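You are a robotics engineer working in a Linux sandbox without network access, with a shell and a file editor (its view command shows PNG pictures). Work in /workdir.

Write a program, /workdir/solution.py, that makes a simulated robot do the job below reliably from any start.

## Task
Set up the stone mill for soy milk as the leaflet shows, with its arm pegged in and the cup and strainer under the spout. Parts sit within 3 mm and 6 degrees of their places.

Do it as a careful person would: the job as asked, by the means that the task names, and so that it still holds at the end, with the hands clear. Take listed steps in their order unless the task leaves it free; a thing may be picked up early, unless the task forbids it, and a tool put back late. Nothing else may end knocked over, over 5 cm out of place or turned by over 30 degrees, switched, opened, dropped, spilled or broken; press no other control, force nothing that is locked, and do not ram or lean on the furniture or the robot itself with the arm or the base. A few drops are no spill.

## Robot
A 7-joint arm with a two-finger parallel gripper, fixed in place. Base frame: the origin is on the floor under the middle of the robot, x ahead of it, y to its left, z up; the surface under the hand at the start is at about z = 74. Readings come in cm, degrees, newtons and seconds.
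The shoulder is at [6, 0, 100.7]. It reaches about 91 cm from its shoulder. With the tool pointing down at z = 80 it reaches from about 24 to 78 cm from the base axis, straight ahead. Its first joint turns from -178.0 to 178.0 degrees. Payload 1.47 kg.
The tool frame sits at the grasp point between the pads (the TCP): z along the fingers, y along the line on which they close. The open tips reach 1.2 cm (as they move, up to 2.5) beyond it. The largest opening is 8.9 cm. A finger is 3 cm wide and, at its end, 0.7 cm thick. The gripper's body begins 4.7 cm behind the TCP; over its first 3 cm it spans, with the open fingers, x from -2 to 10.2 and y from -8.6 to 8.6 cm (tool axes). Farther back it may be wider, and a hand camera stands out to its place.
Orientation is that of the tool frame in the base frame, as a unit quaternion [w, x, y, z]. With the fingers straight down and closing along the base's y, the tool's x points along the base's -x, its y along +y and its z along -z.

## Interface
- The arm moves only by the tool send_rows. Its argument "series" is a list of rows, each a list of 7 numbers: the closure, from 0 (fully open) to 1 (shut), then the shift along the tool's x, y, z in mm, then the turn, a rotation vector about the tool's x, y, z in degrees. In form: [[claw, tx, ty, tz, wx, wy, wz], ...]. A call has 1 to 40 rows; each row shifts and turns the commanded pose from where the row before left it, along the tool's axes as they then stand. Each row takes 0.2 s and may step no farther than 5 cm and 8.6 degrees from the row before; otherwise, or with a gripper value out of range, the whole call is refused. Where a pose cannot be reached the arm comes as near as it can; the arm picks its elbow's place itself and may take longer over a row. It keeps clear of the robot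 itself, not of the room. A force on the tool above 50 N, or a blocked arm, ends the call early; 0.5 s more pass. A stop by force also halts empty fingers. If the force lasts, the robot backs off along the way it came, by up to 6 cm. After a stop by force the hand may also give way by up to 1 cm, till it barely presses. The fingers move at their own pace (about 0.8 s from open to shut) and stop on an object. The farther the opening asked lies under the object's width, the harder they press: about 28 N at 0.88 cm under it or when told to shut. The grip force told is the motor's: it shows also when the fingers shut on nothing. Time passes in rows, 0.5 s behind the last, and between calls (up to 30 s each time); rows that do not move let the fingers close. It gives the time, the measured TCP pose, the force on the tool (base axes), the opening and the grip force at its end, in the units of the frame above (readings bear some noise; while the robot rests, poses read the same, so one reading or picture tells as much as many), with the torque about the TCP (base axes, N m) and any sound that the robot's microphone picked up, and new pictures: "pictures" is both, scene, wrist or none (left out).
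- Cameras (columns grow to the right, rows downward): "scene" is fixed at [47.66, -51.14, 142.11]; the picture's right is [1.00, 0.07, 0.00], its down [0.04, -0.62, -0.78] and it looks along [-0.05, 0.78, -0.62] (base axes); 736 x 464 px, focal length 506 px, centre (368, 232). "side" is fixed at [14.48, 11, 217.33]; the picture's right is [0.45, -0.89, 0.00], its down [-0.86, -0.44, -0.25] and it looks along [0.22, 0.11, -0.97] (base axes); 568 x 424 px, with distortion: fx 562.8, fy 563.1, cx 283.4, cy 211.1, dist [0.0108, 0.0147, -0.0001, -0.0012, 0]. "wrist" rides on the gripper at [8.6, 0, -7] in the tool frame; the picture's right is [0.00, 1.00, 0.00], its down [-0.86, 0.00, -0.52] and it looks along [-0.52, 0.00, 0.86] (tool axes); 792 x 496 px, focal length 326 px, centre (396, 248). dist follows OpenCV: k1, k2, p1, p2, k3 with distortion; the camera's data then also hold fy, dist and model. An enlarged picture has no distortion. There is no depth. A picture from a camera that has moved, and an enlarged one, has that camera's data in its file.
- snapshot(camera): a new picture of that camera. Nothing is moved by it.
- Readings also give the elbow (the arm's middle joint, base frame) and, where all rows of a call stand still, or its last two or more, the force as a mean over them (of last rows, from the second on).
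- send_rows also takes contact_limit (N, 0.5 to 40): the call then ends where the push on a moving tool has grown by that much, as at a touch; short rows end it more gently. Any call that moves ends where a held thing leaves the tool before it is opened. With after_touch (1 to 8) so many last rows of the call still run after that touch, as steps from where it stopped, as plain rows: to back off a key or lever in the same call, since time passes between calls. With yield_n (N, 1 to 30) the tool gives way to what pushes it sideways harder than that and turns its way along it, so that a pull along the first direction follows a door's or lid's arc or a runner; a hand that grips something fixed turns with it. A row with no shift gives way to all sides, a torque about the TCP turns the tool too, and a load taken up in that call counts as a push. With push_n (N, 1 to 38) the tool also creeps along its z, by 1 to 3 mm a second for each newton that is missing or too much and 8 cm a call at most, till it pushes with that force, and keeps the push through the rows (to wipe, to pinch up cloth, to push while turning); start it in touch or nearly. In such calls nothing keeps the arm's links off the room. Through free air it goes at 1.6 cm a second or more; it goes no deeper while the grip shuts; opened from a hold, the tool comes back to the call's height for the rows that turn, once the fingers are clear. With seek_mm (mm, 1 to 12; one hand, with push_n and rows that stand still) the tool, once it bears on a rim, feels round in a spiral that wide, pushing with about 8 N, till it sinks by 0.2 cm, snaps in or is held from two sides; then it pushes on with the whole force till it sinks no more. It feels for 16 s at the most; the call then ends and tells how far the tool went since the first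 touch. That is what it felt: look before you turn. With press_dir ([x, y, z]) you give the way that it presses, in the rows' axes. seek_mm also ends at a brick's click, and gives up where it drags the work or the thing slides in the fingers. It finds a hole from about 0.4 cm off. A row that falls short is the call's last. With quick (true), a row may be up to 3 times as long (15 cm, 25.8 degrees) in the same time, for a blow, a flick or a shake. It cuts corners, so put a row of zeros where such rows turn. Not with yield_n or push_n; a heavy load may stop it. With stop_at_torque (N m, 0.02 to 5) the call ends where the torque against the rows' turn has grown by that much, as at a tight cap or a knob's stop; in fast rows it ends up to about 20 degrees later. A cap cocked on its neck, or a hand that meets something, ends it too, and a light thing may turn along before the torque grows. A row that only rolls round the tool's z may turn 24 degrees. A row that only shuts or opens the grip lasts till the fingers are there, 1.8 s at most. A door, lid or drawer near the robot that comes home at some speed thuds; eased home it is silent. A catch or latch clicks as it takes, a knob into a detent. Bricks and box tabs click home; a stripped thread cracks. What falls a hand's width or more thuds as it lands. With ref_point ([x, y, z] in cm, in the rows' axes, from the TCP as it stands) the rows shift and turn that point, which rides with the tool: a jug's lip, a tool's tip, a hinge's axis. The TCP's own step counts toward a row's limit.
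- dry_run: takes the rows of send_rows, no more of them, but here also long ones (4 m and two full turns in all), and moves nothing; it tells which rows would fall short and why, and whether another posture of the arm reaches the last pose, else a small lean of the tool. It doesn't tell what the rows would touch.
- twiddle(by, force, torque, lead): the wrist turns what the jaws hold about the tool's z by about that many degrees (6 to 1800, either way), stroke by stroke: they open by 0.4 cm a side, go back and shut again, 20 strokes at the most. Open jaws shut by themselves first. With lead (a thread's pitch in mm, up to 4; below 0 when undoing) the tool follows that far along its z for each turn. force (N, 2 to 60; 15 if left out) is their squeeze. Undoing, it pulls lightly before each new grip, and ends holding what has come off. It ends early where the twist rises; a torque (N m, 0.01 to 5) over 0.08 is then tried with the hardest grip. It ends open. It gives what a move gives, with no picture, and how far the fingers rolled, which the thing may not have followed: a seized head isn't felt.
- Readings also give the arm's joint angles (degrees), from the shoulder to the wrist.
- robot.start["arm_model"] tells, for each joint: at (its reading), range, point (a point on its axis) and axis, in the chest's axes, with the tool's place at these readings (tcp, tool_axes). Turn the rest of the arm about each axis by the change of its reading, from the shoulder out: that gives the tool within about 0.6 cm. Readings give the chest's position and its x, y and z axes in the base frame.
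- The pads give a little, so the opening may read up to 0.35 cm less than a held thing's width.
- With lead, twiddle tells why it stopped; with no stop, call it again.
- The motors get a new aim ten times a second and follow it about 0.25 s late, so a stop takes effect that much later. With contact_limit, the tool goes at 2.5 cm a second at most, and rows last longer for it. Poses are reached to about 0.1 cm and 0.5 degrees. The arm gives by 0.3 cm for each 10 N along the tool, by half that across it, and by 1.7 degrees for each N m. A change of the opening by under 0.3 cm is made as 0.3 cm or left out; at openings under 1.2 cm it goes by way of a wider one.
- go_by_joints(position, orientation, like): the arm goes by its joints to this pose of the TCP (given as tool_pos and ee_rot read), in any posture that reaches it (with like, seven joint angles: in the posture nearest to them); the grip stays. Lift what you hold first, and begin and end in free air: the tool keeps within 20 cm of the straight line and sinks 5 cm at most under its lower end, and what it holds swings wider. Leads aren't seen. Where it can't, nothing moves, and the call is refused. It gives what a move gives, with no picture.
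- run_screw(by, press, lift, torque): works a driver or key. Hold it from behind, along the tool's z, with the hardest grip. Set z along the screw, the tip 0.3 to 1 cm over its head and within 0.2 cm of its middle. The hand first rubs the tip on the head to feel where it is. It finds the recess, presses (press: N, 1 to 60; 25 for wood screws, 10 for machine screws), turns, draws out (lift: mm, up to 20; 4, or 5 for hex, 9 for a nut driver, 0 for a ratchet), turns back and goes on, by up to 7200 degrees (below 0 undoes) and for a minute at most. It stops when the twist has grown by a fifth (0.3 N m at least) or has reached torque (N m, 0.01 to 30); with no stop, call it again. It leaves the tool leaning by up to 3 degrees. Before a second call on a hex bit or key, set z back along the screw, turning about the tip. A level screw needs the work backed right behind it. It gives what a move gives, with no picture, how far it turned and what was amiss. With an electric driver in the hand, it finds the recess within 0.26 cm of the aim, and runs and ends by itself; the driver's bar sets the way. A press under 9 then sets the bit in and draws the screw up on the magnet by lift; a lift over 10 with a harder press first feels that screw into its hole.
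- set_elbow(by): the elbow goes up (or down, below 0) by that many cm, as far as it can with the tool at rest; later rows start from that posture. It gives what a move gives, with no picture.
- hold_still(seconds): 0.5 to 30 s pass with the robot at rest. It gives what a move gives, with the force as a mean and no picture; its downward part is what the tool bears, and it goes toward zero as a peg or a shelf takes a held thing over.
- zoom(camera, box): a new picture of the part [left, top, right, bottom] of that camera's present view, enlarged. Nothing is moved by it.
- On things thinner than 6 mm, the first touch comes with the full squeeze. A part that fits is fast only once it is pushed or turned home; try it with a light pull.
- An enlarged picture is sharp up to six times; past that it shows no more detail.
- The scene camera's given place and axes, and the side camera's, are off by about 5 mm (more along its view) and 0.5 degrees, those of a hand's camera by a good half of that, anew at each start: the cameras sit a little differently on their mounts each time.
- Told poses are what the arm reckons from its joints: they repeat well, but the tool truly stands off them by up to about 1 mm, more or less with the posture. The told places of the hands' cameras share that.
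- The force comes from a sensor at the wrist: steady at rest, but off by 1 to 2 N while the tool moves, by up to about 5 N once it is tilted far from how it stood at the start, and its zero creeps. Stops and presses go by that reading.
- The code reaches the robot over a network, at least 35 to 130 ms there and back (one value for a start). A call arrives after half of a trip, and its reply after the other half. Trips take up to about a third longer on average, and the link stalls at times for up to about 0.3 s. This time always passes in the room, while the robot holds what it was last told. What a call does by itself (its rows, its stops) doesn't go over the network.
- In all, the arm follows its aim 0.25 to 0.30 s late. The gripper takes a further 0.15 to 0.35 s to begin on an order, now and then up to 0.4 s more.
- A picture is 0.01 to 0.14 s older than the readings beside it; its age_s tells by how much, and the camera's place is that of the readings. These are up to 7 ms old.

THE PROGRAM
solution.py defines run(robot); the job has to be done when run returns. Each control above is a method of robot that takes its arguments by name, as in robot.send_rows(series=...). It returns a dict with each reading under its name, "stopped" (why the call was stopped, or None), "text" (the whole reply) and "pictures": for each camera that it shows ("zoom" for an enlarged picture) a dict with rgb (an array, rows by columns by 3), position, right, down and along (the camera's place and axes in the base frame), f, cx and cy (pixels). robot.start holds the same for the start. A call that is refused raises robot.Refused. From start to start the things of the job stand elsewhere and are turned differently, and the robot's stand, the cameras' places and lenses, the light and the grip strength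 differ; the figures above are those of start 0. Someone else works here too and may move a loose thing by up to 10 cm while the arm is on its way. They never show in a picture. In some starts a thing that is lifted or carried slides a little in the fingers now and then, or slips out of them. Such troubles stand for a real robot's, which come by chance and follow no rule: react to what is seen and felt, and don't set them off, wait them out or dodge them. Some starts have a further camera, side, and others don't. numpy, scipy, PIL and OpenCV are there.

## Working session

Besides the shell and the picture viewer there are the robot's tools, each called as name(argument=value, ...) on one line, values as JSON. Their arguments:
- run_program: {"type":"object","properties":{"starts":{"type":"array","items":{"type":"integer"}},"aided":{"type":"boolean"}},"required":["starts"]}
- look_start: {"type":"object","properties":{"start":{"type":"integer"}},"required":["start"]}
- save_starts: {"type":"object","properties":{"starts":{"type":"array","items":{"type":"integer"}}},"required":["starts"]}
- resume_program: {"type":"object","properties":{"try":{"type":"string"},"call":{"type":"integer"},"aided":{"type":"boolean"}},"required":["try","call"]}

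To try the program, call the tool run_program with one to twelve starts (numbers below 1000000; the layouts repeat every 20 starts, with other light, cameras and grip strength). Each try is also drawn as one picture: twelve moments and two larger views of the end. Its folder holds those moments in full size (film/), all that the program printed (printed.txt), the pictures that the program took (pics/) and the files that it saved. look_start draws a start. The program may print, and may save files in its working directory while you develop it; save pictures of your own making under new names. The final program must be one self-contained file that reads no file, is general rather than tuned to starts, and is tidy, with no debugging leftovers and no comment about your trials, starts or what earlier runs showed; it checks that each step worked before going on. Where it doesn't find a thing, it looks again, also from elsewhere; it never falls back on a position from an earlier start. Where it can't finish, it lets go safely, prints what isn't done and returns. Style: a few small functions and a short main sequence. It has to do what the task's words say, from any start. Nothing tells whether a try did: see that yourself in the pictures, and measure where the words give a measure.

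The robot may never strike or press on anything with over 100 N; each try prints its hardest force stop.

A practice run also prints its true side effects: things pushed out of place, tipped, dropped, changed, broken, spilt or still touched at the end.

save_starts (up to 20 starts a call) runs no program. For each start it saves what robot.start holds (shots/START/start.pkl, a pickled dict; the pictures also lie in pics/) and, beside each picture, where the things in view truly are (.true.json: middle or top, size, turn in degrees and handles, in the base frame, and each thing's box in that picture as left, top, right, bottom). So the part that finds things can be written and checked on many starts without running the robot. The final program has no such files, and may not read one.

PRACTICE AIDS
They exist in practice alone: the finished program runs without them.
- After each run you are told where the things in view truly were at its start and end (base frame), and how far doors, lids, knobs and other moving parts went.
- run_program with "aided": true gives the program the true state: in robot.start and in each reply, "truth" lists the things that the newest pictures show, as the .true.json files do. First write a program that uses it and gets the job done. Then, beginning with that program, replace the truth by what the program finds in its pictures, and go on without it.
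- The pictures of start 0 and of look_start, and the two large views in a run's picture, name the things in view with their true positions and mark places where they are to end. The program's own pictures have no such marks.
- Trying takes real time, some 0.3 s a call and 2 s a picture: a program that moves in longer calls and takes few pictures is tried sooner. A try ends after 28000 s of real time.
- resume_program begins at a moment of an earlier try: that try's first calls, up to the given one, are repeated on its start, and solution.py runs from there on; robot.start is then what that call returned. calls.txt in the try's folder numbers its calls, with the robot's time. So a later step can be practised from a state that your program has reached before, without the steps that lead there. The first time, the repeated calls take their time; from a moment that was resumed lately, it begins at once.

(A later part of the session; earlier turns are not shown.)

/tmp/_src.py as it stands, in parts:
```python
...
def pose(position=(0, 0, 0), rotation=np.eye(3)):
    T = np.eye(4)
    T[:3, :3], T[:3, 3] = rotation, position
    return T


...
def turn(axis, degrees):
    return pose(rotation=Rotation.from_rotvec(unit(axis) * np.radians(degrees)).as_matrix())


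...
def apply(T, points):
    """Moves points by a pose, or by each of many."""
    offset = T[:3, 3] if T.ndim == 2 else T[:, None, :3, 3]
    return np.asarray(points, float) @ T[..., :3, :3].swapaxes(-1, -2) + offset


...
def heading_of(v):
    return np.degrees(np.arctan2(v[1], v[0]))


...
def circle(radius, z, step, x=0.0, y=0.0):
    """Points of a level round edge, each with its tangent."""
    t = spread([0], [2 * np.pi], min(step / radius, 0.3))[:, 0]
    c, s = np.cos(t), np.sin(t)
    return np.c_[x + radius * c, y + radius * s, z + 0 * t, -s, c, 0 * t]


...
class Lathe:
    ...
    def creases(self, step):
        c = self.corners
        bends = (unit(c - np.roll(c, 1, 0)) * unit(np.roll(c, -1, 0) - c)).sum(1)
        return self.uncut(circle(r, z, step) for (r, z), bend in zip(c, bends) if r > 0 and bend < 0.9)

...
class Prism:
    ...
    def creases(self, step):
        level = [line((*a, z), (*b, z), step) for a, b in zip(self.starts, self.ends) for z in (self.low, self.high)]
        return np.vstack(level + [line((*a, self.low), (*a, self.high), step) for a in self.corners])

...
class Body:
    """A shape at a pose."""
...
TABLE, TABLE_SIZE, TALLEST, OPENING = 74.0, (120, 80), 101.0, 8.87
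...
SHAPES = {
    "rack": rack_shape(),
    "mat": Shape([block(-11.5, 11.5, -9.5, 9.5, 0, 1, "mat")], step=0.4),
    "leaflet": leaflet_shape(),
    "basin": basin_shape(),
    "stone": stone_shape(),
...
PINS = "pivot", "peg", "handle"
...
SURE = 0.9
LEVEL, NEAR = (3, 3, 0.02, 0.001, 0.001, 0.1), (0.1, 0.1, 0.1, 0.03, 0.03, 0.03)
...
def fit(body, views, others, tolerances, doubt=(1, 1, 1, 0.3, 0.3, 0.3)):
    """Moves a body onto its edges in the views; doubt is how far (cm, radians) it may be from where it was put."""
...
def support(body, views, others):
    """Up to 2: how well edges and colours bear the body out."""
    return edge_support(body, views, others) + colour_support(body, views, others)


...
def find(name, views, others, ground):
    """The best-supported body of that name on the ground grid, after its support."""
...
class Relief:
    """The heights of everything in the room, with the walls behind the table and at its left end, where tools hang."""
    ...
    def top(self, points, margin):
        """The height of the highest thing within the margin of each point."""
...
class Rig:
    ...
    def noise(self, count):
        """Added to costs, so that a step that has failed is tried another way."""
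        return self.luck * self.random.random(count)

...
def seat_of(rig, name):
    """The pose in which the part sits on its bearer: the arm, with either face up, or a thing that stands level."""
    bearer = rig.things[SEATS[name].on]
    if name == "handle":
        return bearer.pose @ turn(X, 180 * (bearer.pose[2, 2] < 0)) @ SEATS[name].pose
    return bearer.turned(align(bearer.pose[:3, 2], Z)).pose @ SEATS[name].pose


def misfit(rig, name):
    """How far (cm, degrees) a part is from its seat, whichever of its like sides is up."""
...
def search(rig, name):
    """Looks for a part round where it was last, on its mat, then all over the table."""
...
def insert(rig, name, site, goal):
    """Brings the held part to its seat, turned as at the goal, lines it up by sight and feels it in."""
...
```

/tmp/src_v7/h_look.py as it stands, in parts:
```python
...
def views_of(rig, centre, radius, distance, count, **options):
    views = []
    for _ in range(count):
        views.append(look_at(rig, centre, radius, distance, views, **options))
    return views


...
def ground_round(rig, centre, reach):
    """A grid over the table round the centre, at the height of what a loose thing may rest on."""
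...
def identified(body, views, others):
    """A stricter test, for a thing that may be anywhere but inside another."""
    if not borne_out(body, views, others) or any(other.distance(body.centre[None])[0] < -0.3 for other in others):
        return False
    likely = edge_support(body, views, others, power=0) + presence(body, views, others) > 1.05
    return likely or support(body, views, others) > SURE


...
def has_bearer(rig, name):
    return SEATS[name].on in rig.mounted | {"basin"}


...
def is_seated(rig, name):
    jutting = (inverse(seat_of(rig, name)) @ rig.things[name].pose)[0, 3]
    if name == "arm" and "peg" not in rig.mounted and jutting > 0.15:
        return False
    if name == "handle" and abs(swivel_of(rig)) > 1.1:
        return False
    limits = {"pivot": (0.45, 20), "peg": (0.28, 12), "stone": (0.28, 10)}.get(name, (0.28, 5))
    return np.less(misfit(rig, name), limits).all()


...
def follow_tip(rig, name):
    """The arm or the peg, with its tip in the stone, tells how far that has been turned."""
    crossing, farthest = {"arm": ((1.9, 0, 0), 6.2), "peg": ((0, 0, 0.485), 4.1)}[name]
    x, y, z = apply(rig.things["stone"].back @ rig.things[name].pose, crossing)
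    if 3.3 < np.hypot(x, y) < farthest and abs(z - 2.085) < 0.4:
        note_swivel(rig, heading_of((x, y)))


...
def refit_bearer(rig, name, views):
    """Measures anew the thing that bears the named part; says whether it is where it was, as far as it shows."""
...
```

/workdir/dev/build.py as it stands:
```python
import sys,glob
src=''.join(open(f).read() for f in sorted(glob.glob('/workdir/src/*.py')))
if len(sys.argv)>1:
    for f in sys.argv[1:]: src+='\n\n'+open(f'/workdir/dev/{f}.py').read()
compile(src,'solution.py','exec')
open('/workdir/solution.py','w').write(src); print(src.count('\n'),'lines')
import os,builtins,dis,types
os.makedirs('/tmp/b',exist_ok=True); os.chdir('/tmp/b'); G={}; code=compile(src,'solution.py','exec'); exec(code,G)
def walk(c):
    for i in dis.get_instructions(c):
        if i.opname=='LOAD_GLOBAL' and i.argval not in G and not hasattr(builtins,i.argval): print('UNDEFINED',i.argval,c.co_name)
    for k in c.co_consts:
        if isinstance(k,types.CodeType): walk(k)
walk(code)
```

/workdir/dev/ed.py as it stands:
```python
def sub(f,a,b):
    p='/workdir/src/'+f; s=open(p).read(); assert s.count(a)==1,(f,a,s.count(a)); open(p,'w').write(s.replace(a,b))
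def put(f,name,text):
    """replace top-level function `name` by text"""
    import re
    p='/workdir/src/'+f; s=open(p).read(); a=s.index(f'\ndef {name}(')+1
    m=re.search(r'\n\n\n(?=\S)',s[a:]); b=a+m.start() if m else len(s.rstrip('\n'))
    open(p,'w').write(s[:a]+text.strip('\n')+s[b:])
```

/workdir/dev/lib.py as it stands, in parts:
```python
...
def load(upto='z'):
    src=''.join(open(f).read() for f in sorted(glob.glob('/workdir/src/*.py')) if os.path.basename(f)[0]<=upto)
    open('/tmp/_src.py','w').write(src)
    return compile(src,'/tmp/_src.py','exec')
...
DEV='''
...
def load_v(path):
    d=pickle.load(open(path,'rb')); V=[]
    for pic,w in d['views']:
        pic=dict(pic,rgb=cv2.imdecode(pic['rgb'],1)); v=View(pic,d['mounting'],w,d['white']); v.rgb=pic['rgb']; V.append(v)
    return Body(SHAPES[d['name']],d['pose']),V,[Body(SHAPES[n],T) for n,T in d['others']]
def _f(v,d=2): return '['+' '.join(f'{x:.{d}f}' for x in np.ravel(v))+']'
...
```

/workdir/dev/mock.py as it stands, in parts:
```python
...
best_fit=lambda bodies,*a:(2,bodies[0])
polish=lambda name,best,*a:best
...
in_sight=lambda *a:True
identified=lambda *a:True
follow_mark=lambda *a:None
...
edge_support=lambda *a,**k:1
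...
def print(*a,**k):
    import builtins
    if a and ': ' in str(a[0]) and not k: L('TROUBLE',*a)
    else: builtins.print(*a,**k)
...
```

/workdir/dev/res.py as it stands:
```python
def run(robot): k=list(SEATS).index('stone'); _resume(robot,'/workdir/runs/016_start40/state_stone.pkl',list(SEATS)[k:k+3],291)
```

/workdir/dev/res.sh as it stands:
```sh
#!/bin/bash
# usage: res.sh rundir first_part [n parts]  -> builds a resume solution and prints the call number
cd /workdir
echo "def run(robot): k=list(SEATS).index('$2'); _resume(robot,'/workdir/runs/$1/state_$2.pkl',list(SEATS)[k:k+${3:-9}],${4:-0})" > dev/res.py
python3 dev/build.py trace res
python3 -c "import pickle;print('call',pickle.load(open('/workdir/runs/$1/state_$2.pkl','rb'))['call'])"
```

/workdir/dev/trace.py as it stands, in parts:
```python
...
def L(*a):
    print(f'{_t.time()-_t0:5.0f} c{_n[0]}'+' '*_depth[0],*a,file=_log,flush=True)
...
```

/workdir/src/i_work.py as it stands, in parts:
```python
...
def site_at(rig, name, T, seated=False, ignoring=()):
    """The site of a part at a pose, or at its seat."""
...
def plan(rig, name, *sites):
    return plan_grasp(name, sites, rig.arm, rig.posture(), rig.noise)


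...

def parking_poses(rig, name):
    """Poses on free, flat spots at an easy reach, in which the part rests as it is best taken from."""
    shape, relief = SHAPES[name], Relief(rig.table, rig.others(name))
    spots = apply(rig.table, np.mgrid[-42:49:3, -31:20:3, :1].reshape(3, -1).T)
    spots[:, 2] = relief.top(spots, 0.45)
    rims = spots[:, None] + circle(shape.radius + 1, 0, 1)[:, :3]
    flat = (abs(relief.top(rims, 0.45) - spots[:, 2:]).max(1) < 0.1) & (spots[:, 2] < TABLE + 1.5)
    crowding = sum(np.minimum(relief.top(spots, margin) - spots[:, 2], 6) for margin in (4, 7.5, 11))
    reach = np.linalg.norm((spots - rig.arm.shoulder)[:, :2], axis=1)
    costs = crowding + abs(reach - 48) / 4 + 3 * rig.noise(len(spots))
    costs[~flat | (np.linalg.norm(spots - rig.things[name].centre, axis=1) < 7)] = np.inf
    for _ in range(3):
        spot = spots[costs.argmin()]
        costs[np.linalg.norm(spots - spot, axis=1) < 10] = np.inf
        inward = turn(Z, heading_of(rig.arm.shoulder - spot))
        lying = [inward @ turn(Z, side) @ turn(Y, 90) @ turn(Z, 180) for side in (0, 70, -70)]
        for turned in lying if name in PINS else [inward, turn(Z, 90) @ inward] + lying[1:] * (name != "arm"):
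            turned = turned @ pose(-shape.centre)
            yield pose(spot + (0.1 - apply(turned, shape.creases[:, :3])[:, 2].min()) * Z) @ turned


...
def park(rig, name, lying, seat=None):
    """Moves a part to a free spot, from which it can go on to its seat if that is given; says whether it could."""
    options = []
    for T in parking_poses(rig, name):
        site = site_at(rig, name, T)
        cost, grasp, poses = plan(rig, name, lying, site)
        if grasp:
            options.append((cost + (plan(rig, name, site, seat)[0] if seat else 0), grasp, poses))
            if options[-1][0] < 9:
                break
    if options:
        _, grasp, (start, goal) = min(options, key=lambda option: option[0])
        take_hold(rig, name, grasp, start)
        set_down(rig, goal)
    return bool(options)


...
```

View /tmp/m.png

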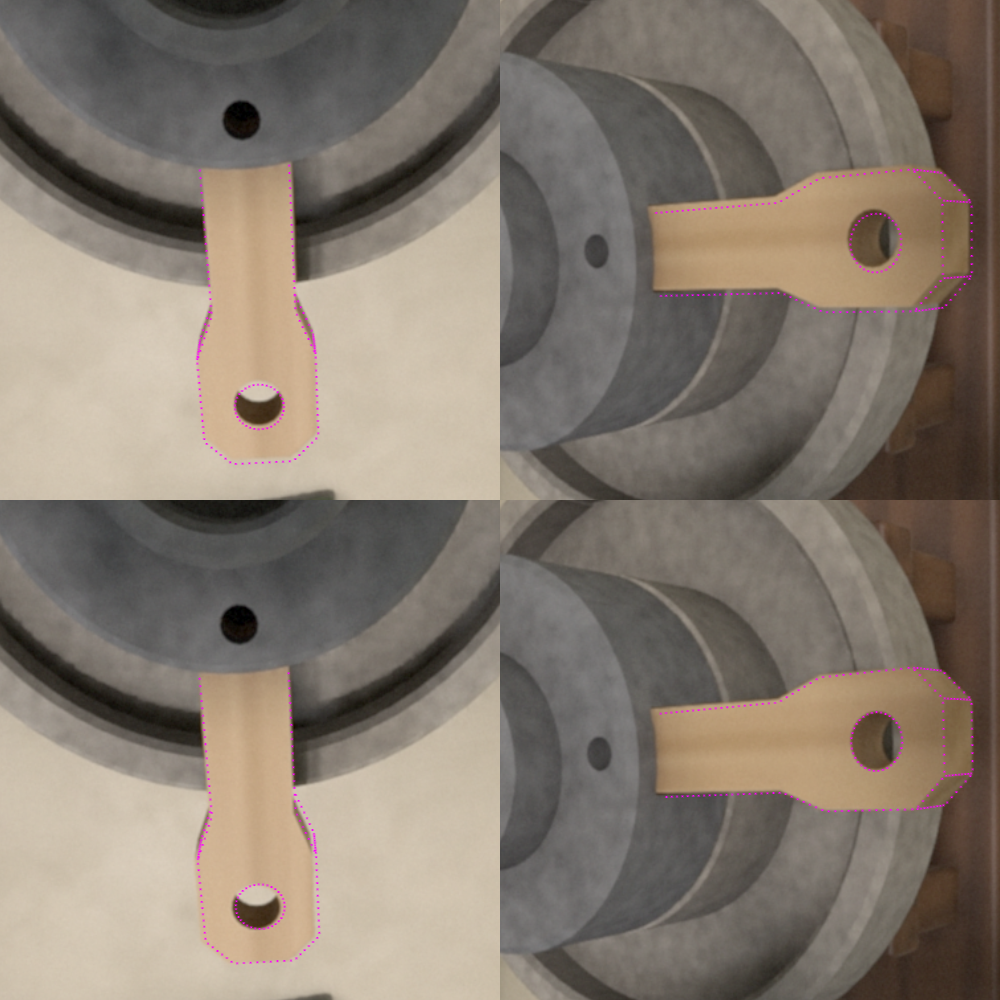

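```bash
cd /workdir && cat > /tmp/t.py <<'E'
import sys,re; sys.path.insert(0,'/workdir/dev')
from lib import *
exec(load('z')); exec(DEV)
import types
names=sys.argv[1:]
for name in names:
  rows=[]
  for f in sorted(glob.glob(f'runs/0[12]*/v*_{name}.pkl')):
    if f<'runs/018': continue
    n=int(re.search(r'v(\d+)_',f)[1]); log=open(os.path.dirname(f)+'/log.txt').read()
    m=re.findall(rf'c{n} seen {name}.*truth\[(.*)\] (\S+) (\S+)',log)
    if not m or not re.search(rf'c{n} seated {name}',log): continue
    b,V,O=load_v(f)
    if len(V)!=2: continue
    rig=types.SimpleNamespace(things={[k for k,v in SHAPES.items() if v is o.shape][0]:o for o in O})
    seat=Body(b.shape,seat_of(rig,name)); snug=fit(seat,V,O,(0.2,0.1,0.07,0.05),NEAR)
    r=[]
    for x in b,snug:
        rig.things[name]=x; r+=[support(x,V,O),*misfit(rig,name)]
    rows.append((f,r,m[-1]))
  A=np.array([r for _,r,_ in rows]); print(name,len(A),'free pos/tilt p50,p90',_f(np.percentile(A[:,1:3],(50,90),0)),'snug',_f(np.percentile(A[:,4:6],(50,90),0)),'gain',_f(np.percentile(A[:,3]-A[:,0],(10,50,90)),3))
  for f,r,m in rows:
      if r[1]>.25 or r[2]>4.5 or r[4]>.25: print('   ',f[5:],_f(r),m[1:])
E
(python3 /tmp/t.py arm peg handle pivot > /tmp/r1.txt &) ; python3 /tmp/t.py cup strainer spout hopper; sleep 20; cat /tmp/r1.txt
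```

```text
cup 32 free pos/tilt p50,p90 [0.09 0.19 0.16 0.48] snug [0.08 0.23 0.14 0.57] gain [-0.006 -0.001 0.004]
strainer 34 free pos/tilt p50,p90 [0.11 0.19 0.18 0.44] snug [0.11 0.22 0.18 0.49] gain [-0.012 -0.001 0.003]
    023_start565/v590_strainer.pkl [1.04 0.27 0.08 1.02 0.23 0.96] ('0', '168.0')
spout 30 free pos/tilt p50,p90 [0.09 0.47 0.16 0.78] snug [0.08 0.45 0.15 0.76] gain [-0.003 -0.000 0.002]
hopper 32 free pos/tilt p50,p90 [0.08 0.31 0.11 0.66] snug [0.07 0.37 0.09 0.52] gain [-0.008 0.000 0.007]
```

```bash
sleep 30; cat /tmp/r1.txt
```

```text
arm 63 free pos/tilt p50,p90 [0.19 1.74 1.03 8.65] snug [0.15 1.12 0.21 1.83] gain [-0.794 -0.009 0.004]
    018_start102/v478_arm.pkl [1.13 1.42 8.55 0.01 0.15 1.44] ('2', '-24.0')
    018_start104/v425_arm.pkl [1.23 0.96 9.02 0.13 0.23 1.90] ('2', '-180.0')
    018_start104/v495_arm.pkl [0.89 0.27 1.86 1.15 0.19 1.46] ('1', '170.0')
    018_start105/v1381_arm.pkl [1.01 0.49 5.42 0.68 0.41 3.23] ('2', '-85.0')
    018_start105/v1413_arm.pkl [0.93 1.04 7.13 0.15 0.11 0.82] ('2', '-85.0')
    018_start105/v352_arm.pkl [0.96 0.70 5.78 0.15 0.06 0.52] ('2', '-83.0')
    018_start105/v376_arm.pkl [0.96 1.26 9.77 0.09 0.14 1.20] ('2', '-82.0')
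    018_start105/v427_arm.pkl [1.26 1.26 9.75 0.03 0.09 0.82] ('2', '-82.0')
    018_start111/v367_arm.pkl [0.85 0.83 7.44 0.17 0.13 1.12] ('2', '156.0')
    018_start111/v396_arm.pkl [0.93 1.10 10.13 0.16 0.11 0.28] ('2', '156.0')
    018_start111/v431_arm.pkl [0.93 1.26 11.68 0.13 0.12 1.04] ('2', '156.0')
    018_start113/v395_arm.pkl [0.61 0.28 2.25 1.18 0.21 0.20] ('1', '-65.0')
    018_start114/v341_arm.pkl [0.97 0.90 8.68 0.21 0.23 1.87] ('2', '-69.0')
    018_start114/v420_arm.pkl [1.03 0.58 3.71 0.16 0.21 1.65] ('2', '-69.0')
    018_start119/v215_arm.pkl [1.07 0.26 0.15 1.08 0.21 1.01] ('1', '105.0')
    018_start119/v387_arm.pkl [1.11 0.30 4.01 1.02 0.30 3.37] ('1', '106.0')
    021_start226/v194_arm.pkl [1.24 0.47 2.18 0.85 0.11 1.03] ('2', '122.0')
    021_start228/v179_arm.pkl [1.22 0.43 3.05 0.93 0.13 0.87] ('2', '96.0')
    023_start565/v181_arm.pkl [0.94 1.42 23.50 0.94 0.08 0.64] ('1', '-88.0')
peg 47 free pos/tilt p50,p90 [0.10 0.30 0.30 4.15] snug [0.08 0.37 0.16 1.32] gain [-0.018 -0.003 0.023]
    018_start113/v1146_peg.pkl [0.95 1.62 169.12 1.18 0.12 0.65] ('0', '-162.0')
    018_start113/v263_peg.pkl [0.90 1.87 167.26 1.06 0.19 1.36] ('0', '-154.0')
    018_start113/v306_peg.pkl [1.13 1.80 179.89 1.39 0.14 0.51] ('0', '-154.0')
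    018_start113/v349_peg.pkl [0.91 1.95 179.93 1.07 0.18 1.30] ('0', '-156.0')
    021_start237/v309_peg.pkl [1.29 0.37 1.28 1.13 0.24 2.04] ('0', '124.0')
    023_start565/v306_peg.pkl [0.94 0.21 6.96 0.83 0.05 1.13] ('0', '-100.0')
handle 39 free pos/tilt p50,p90 [0.12 0.58 0.22 1.45] snug [0.11 0.68 0.18 1.73] gain [-0.105 -0.004 0.005]
    018_start105/v1064_handle.pkl [1.54 0.43 0.24 1.26 0.32 2.41] ('2', '123.0')
    018_start105/v300_handle.pkl [1.64 0.92 0.79 0.82 0.32 2.86] ('2', '89.0')
    018_start114/v294_handle.pkl [1.45 0.36 0.31 1.27 0.23 2.24] ('2', '10.0')
pivot 39 free pos/tilt p50,p90 [0.12 1.10 0.20 3.39] snug [0.08 0.36 0.13 0.60] gain [-0.032 -0.007 0.023]
    020_start301/v090_pivot.pkl [1.18 0.20 6.34 1.22 0.07 0.14] ('0', '-8.0')
    020_start40/v092_pivot.pkl [1.36 0.27 10.56 1.33 0.07 0.27] ('0', '18.0')
```

```bash
cd /workdir && python3 - <<'E'
import sys; sys.path.insert(0,'dev')
from ed import *
put('h_look.py','inspect','''def measured(rig, name, views, at_seat):
    """The part as the views show it; where poses fit them about alike, the one in its seat or as it was thought."""
    aim, others = rig.things[name], rig.others(name)
    strength, body = polish(name, best_fit([aim], views, others), views, others)
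    if at_seat and name != "stone":
        snug = fit(Body(aim.shape, seat_of(rig, name)), views, others, (0.2, 0.1, 0.07, 0.05), NEAR)
        if support(snug, views, others) > strength - 0.03:
            strength, body = support(snug, views, others), snug
    if edge_support(body, views, others, power=0) < 0.6:
        rival = find(name, views, others, ground_round(rig, aim.centre, 6))
        if rival[0] > max(strength + 0.1, SURE):
            return rival[1]
    return body


def inspect(rig, name):
    """Measures a part closely from two sides, starting from where it is thought to be; says whether it is there."""
    for _ in range(2):
        aim = rig.things[name]
        at_seat = has_bearer(rig, name) and misfit(rig, name)[0] < 2
        radius, distance = max(aim.shape.radius + 2, 6 * at_seat), 17 + 1.2 * aim.shape.radius
        views = views_of(rig, aim.centre, radius, distance, 2, name=name)
        body = measured(rig, name, views, at_seat)
        if not identified(body, views, rig.others(name)):
            return False
        rig.things[name] = body
        if np.linalg.norm(body.centre - aim.centre) < 2:
            break
    if name in ("arm", "peg") and "stone" in rig.mounted:
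        follow_tip(rig, name)
    if at_seat:
        refit_bearer(rig, name, views)
    return True
''')
sub('h_look.py','''    limits = {"pivot": (0.45, 20), "peg": (0.28, 12), "stone": (0.28, 10)}.get(name, (0.28, 5))
    return np.less(misfit(rig, name), limits).all()''','''    limits = {"pivot": (0.45, 20), "peg": (0.28, 12), "stone": (0.28, 10), "strainer": (0.36, 5)}
    return np.less(misfit(rig, name), limits.get(name, (0.28, 5))).all()''')
E
sed -i 's/^identified=lambda \*a:True/identified=lambda *a:True\nmeasured=lambda rig,name,*a:rig.things[name]/' dev/mock.py
grep -n "take_hold\|def drag" src/i_work.py | head; python3 dev/rest.py -v spout 1 2>&1 | head -50
```

```text
23:def take_hold(rig, name, grasp, lying):
208:        take_hold(rig, name, grasp, start)
213:def drag(rig, name):
258:    take_hold(rig, name, grasp, poses[0])
279:    take_hold(rig, name, grasp, poses[0])
spout 0.21 [0.00 0.00 -1.00] tilt 0
plan spout 2 3.14 g 1.85 w 2.6 gap 0.8 tilt 0 beta 0 at [0.57 0.00 4.50]
take spout
    1 ok 5s 0 []
spout 0.17 [0.00 0.00 1.00] tilt 180
plan spout 2 30.00
plan spout 1 1.95 g 0.98 w 2.6 gap 0.8 tilt 0 beta 180 at [2.39 0.00 -0.77]
plan spout 2 30.00
plan spout 2 30.00
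plan spout 2 30.00
plan spout 2 30.00
plan spout 2 30.00
plan spout 2 30.00
plan spout 2 30.00
plan spout 2 30.00
plan spout 2 30.00
plan spout 2 30.00
plan spout 2 30.00
plan spout 2 30.00
plan spout 1 1.95 g 0.98 w 2.6 gap 0.8 tilt 0 beta 180 at [2.39 0.00 -0.77]
plan spout 1 1.95 g 0.98 w 2.6 gap 0.8 tilt 0 beta 180 at [2.39 0.00 -0.77]
TROUBLE drag True
plan spout 2 30.00
plan spout 1 1.21 g 0.87 w 2.6 gap 0.8 tilt 0 beta 180 at [2.39 0.00 -0.35]
plan spout 2 30.00
plan spout 2 30.00
plan spout 2 30.00
plan spout 2 30.00
plan spout 2 30.00
plan spout 2 30.00
plan spout 2 30.00
plan spout 2 30.00
plan spout 2 30.00
plan spout 2 30.00
plan spout 2 30.00
plan spout 2 30.00
plan spout 1 1.22 g 0.87 w 2.6 gap 0.8 tilt 0 beta 180 at [2.39 0.00 -0.35]
plan spout 1 1.21 g 0.87 w 2.6 gap 0.8 tilt 0 beta 180 at [2.39 0.00 -0.35]
TROUBLE drag True
plan spout 2 30.00
plan spout 1 2.19 g 1.29 w 2.6 gap 0.8 tilt 0 beta 180 at [2.39 0.00 -1.62]
plan spout 2 30.00
plan spout 2 30.00
plan spout 2 30.00
plan spout 2 30.00
plan spout 2 30.00
plan spout 2 30.00
plan spout 2 30.00
plan spout 2 30.00
plan spout 2 30.00
```

```bash
cd /workdir && python3 - <<'E'
import sys; sys.path.insert(0,'dev')
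from ed import *
put('i_work.py','parking_poses','''def parking_spots(rig, name):
    """A few free, flat spots for the part, at an easy reach."""
    relief = Relief(rig.table, rig.others(name))
    spots = apply(rig.table, np.mgrid[-42:49:3, -31:20:3, :1].reshape(3, -1).T)
    spots[:, 2] = relief.top(spots, 0.45)
    rims = spots[:, None] + circle(SHAPES[name].radius + 1, 0, 1)[:, :3]
    flat = (abs(relief.top(rims, 0.45) - spots[:, 2:]).max(1) < 0.1) & (spots[:, 2] < TABLE + 1.5)
    crowding = sum(np.minimum(relief.top(spots, margin) - spots[:, 2], 6) for margin in (4, 7.5, 11))
    reach = np.linalg.norm((spots - rig.arm.shoulder)[:, :2], axis=1)
    costs = crowding + abs(reach - 48) / 4 + 3 * rig.noise(len(spots))
    costs[~flat | (np.linalg.norm(spots - rig.things[name].centre, axis=1) < 7)] = np.inf
    for _ in range(3):
        spot = spots[costs.argmin()]
        costs[np.linalg.norm(spots - spot, axis=1) < 10] = np.inf
        yield spot


def parking_poses(rig, name):
    """Poses, after their costs, in which the part rests as it is best taken from, or else as it does now."""
    shape = SHAPES[name]
    lying = [turn(Z, side) @ turn(Y, 90) @ turn(Z, 180) for side in (0, 70, -70)]
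    handy = lying if name in PINS else [np.eye(4), turn(Z, 90)] + lying[1:] * (name != "arm")
    unturned = [(10, pose(rotation=rig.things[name].pose[:3, :3]))] * (name not in PINS)
    for spot in parking_spots(rig, name):
        inward = turn(Z, heading_of(rig.arm.shoulder - spot))
        for cost, turned in [(0, inward @ T) for T in handy] + unturned:
            turned = turned @ pose(-shape.centre)
            yield cost, pose(spot + (0.1 - apply(turned, shape.creases[:, :3])[:, 2].min()) * Z) @ turned
''')
sub('i_work.py','''    for T in parking_poses(rig, name):
        site = site_at(rig, name, T)
        cost, grasp, poses = plan(rig, name, lying, site)
        if grasp:
            options.append((cost + (plan(rig, name, site, seat)[0] if seat else 0), grasp, poses))''','''    for extra, T in parking_poses(rig, name):
        site = site_at(rig, name, T)
        cost, grasp, poses = plan(rig, name, lying, site)
        if grasp:
            options.append((extra + cost + (plan(rig, name, site, seat)[0] if seat else 0), grasp, poses))''')
E
(timeout 400 python3 dev/rest.py spout 1 5 > /tmp/r1.txt 2>&1 &); for n in strainer cup arm; do timeout 200 python3 dev/rest.py $n 1 3 5; done;  cat /tmp/r1.txt
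```

```text
strainer 0.58 [-0.72 -0.57 -0.40] tilt 67
    1 ok 4s 0 []
    3 ok 5s 0 []
    5 ok 11s 1 ['PARKED strai']
strainer 0.24 [-0.00 -0.00 1.00] tilt 180
    1 ok 12s 2 ['drag True', 'PARKED strai']
    3 ok 12s 1 ['PARKED strai']
    5 ok 13s 1 ['PARKED strai']
strainer 0.13 [0.00 -0.00 -1.00] tilt 0
    1 ok 4s 0 []
    3 ok 6s 0 []
    5 ok 4s 0 []
strainer 0.05 [0.06 -0.04 1.00] tilt 176
    1 ok 20s 1 ['PARKED strai']
    3 ok 11s 1 ['PARKED strai']
    5 ok 13s 1 ['PARKED strai']
cup 0.68 [-0.80 0.60 -0.08] tilt 85
    1 ok 8s 2 ['no free way', 'PARKED cup']
    3 ok 4s 0 []
    5 ok 9s 1 ['PARKED cup']
cup 0.19 [-0.00 -0.00 -1.00] tilt 0
    1 ok 3s 0 []
    3 ok 5s 0 []
    5 ok 3s 0 []
cup 0.13 [0.00 -0.00 1.00] tilt 180
    1 ok 8s 1 ['PARKED cup']
    3 ok 9s 1 ['PARKED cup']
    5 ok 11s 1 ['PARKED cup']
arm 0.18 [-0.00 -0.00 1.00] tilt 180
    1 ok 9s 0 []
    3 ok 8s 0 []
    5 ok 7s 0 []
arm 0.16 [-0.00 -0.00 -1.00] tilt 0
    1 ok 8s 0 []
    3 ok 8s 0 []
    5 ok 7s 0 []
spout 0.22 [0.00 0.00 -1.00] tilt 0
    1 ok 5s 0 []
    5 ok 4s 0 []
spout 0.17 [0.00 -0.00 1.00] tilt 180
    1 ok 24s 2 ['PARKED spout', 'PARKED spout']
    5 ok 41s 3 ['PARKED spout', 'PARKED spout', 'PARKED spout']
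spout 0.07 [-0.00 1.00 0.00] tilt 90
    1 ok 76s 2 ['PARKED spout', 'PARKED spout']
    5 ok 64s 2 ['PARKED spout', 'PARKED spout']
spout 0.07 [0.00 -1.00 -0.00] tilt 90
    1 ok 68s 2 ['PARKED spout', 'PARKED spout']
    5 ok 68s 2 ['PARKED spout', 'PARKED spout']
spout 0.06 [-1.00 -0.00 -0.00] tilt 90
    1 ok 4s 0 []
    5 ok 11s 1 ['PARKED spout']
```

```bash
cd /workdir && dev/res.sh 023_start696 spout 1 467; sed -n '465,469p' runs/023_start696/calls.txt | cut -c1-150
```

```text
2003 lines
call 426
465 819.1 s go_by_joints
466 820.1 s hold_still
467 820.2 s zoom
468 836.5 s go_by_joints
469 837.6 s hold_still
```

resume_program(try="023_start696", call=467, aided=true)

```text
start 696: the program ran to its end; ended at 1103 s after 161 calls; force stops 0; side effects: none; picture: runs/024_start696/film.png
truly, at the start (base frame, cm): stone mill basin middle [52.9, 37.8, 79.9], turned -54.0 degrees; brass pivot middle [28.7, 45.9, 76.4], turned -178.0 degrees; top millstone middle [36.4, 53.6, 77.5], turned 28.0 degrees; mill arm middle [19.1, 47.3, 75.7], turned 138.0 degrees; locking peg middle [17.8, 58.3, 75.6], turned 79.0 degrees; mill handle middle [27.3, 61.4, 78.6], turned -80.0 degrees; bean hopper middle [69.3, 21.1, 77.4], turned -3.0 degrees; soy milk cup middle [77.8, 12.2, 77.6], turned -31.0 degrees; pulp strainer middle [70.1, 2.2, 76.7], turned -48.0 degrees; bamboo spout middle [60.1, 9.1, 76.2], turned -100.0 degrees; green draining board middle [25.6, 52.9, 75.2], turned -37.0 degrees; green draining board middle [67.0, 12.3, 74.5], turned -48.0 degrees
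truly, at the end (base frame, cm): stone mill basin middle [52.9, 37.8, 79.9], turned -54.0 degrees; brass pivot middle [50.4, 41.3, 85.6], turned 156.0 degrees; top millstone middle [50.5, 41.4, 88.3], turned -144.0 degrees; mill arm middle [45.1, 37.5, 87.7], turned -144.0 degrees; locking peg middle [47.5, 39.2, 89.5], turned -41.0 degrees; mill handle middle [42.2, 35.4, 90.6], turned -104.0 degrees; bean hopper middle [50.4, 41.3, 91.7], turned 18.0 degrees; soy milk cup middle [58.4, 30.2, 78.2], turned 51.0 degrees; pulp strainer middle [58.3, 30.2, 80.3], turned -72.0 degrees; bamboo spout middle [55.8, 33.7, 84.3], turned -54.0 degrees; green draining board middle [25.6, 52.9, 75.2], turned -37.0 degrees
```

```bash
cd /workdir && python3 - <<'E'
import glob,re
for d in sorted(glob.glob('runs/0[12]*')):
    if d<'runs/015': continue
    try: L=open(d+'/log.txt').read().split('\n')
    except: continue
    part=None; ev=[]
    for k,l in enumerate(L):
        m=re.search(r'(take_hold) (\w+)',l)
        if m: part=m[2]; c0=int(re.search(r'c(\d+)',l)[1])
        if 'slipped' in l:
            nxt=[x for x in L[k:] if f'seen {part} True' in x and 'truth' in x][:1]
            ev.append(f"{part}@+{int(re.search(r'c(\d+)',l)[1])-c0}{'o' if 'out' in l else 's'} "+(nxt[0].split('truth')[1] if nxt else '?'))
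        m=re.search(r'held moved \[(.*?)\] \[(.*?)\]',l)
        if m and (max(abs(float(x)) for x in m[1].split())>2.5 or max(abs(float(x)) for x in m[2].split())>4): ev.append(f'slide {part}')
    print(d[5:],re.findall(r'c(\d+)',L[-2])[:1],ev)
E
```

```text
015_start118 ['723'] []
015_start131 ['574'] ['slide handle']
015_start22 ['539'] ['slide stone', 'slide handle', 'slide cup']
015_start33 ['744'] ['pivot@+12o [5.8 53.0 74.6] 90 -43.0', 'stone@+11o [24.9 56.5 77.5] 0 -141.0', 'peg@+14o [29.7 80.3 74.6] 90 -137.0']
015_start37 ['463'] ['slide arm', 'slide hopper']
015_start44 ['490'] []
015_start65 ['509'] []
015_start95 ['489'] ['slide arm']
016_start118 ['513'] []
016_start40 ['535'] ['slide pivot', 'slide pivot', 'slide pivot', 'slide pivot', 'stone@+15o ?']
016_start41 ['458'] []
016_start43 ['454'] []
016_start46 ['443'] []
016_start47 ['746'] ['stone@+13o [34.9 52.7 76.5] 0 -101.0', 'slide stone', 'slide peg', 'slide peg']
016_start48 ['455'] []
016_start49 ['739'] ['stone@+13o [29.2 42.7 77.5] 0 -69.0', 'peg@+19o [43.4 72.0 74.6] 90 -6.0', 'handle@+14o [39.0 61.9 75.1] 90 33.0']
016_start50 ['689'] ['pivot@+13o [44.6 56.8 74.6] 90 -2.0', 'slide spout']
017_start40 ['421'] []
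018_start102 ['550'] []
018_start104 ['583'] ['slide arm', 'arm@+19s ?']
018_start105 ['1440'] ['slide arm']
018_start111 ['1063'] ['slide stone', 'stone@+10o [42.9 39.2 88.3] 0 167.0']
018_start112 ['1183'] ['arm@+14o [-51.1 32.0 4.4] 172 -178.0']
018_start113 ['1495'] ['slide arm', 'slide arm', 'slide arm', 'slide arm', 'slide arm', 'arm@+403o [27.9 36.6 79.0] 61 -92.0', 'slide peg']
018_start114 ['746'] ['slide handle']
018_start116 ['1052'] ['slide stone', 'slide handle', 'arm@+51s [42.0 35.9 78.8] 90 -56.0']
018_start119 ['774'] ['arm@+13o [15.7 50.4 75.7] 0 154.0', 'arm@+14s [47.1 47.3 88.3] 23 106.0', 'slide arm']
019_start202 ['851'] ['pivot@+15o [12.5 85.9 0.6] 90 156.0']
019_start204 ['486'] []
019_start205 ['578'] []
019_start211 ['467'] []
019_start212 ['656'] ['arm@+10o [-6.4 63.6 74.7] 0 76.0']
019_start215 ['485'] []
019_start216 ['444'] []
019_start217 ['455'] []
019_start219 ['489'] ['slide arm']
020_start202 ['851'] ['slide pivot', 'pivot@+17o [27.0 44.1 75.6] 90 26.0', 'stone@+10o [30.3 49.8 77.5] 0 -141.0', 'stone@+12o [30.4 49.7 77.5] 0 -140.0', 'slide handle', 'slide strainer', 'spout@+16o ?']
020_start301 ['454'] []
020_start305 ['575'] ['arm@+13o [48.8 25.3 76.3] 157 -144.0']
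020_start313 ['519'] []
020_start314 ['647'] ['slide stone', 'strainer@+12o [36.1 -33.2 76.7] 0 -123.0', 'strainer@+12o [38.9 -31.3 76.7] 0 -155.0', 'slide spout']
020_start318 ['453'] []
020_start33 ['520'] ['slide peg']
020_start40 ['506'] ['slide cup']
020_start49 ['545'] ['pivot@+14o [9.8 53.6 76.4] 0 14.0', 'stone@+10o [29.1 42.9 77.5] 0 -70.0']
021_start220 ['464'] []
021_start222 ['575'] ['slide arm']
021_start223 ['463'] []
021_start226 ['498'] []
021_start228 ['572'] ['handle@+14o [49.0 20.5 78.6] 0 -148.0']
021_start230 ['545'] []
021_start232 ['483'] ['slide stone']
021_start237 ['556'] ['slide stone', 'peg@+16o [39.0 54.4 74.6] 90 14.0']
021_start239 ['504'] []
023_start565 ['732'] ['slide arm', 'strainer@+14o [68.4 -15.1 76.5] 67 95.0']
023_start634 ['527'] ['slide cup']
023_start655 ['625'] ['slide stone', 'slide spout', 'slide spout']
023_start696 ['623'] []
024_start696 ['627'] []
```

```bash
cd /workdir && cp -r src /tmp/src_v8 && python3 dev/build.py trace && awk 'length>120' src/*.py | head
```

```text
2000 lines
```

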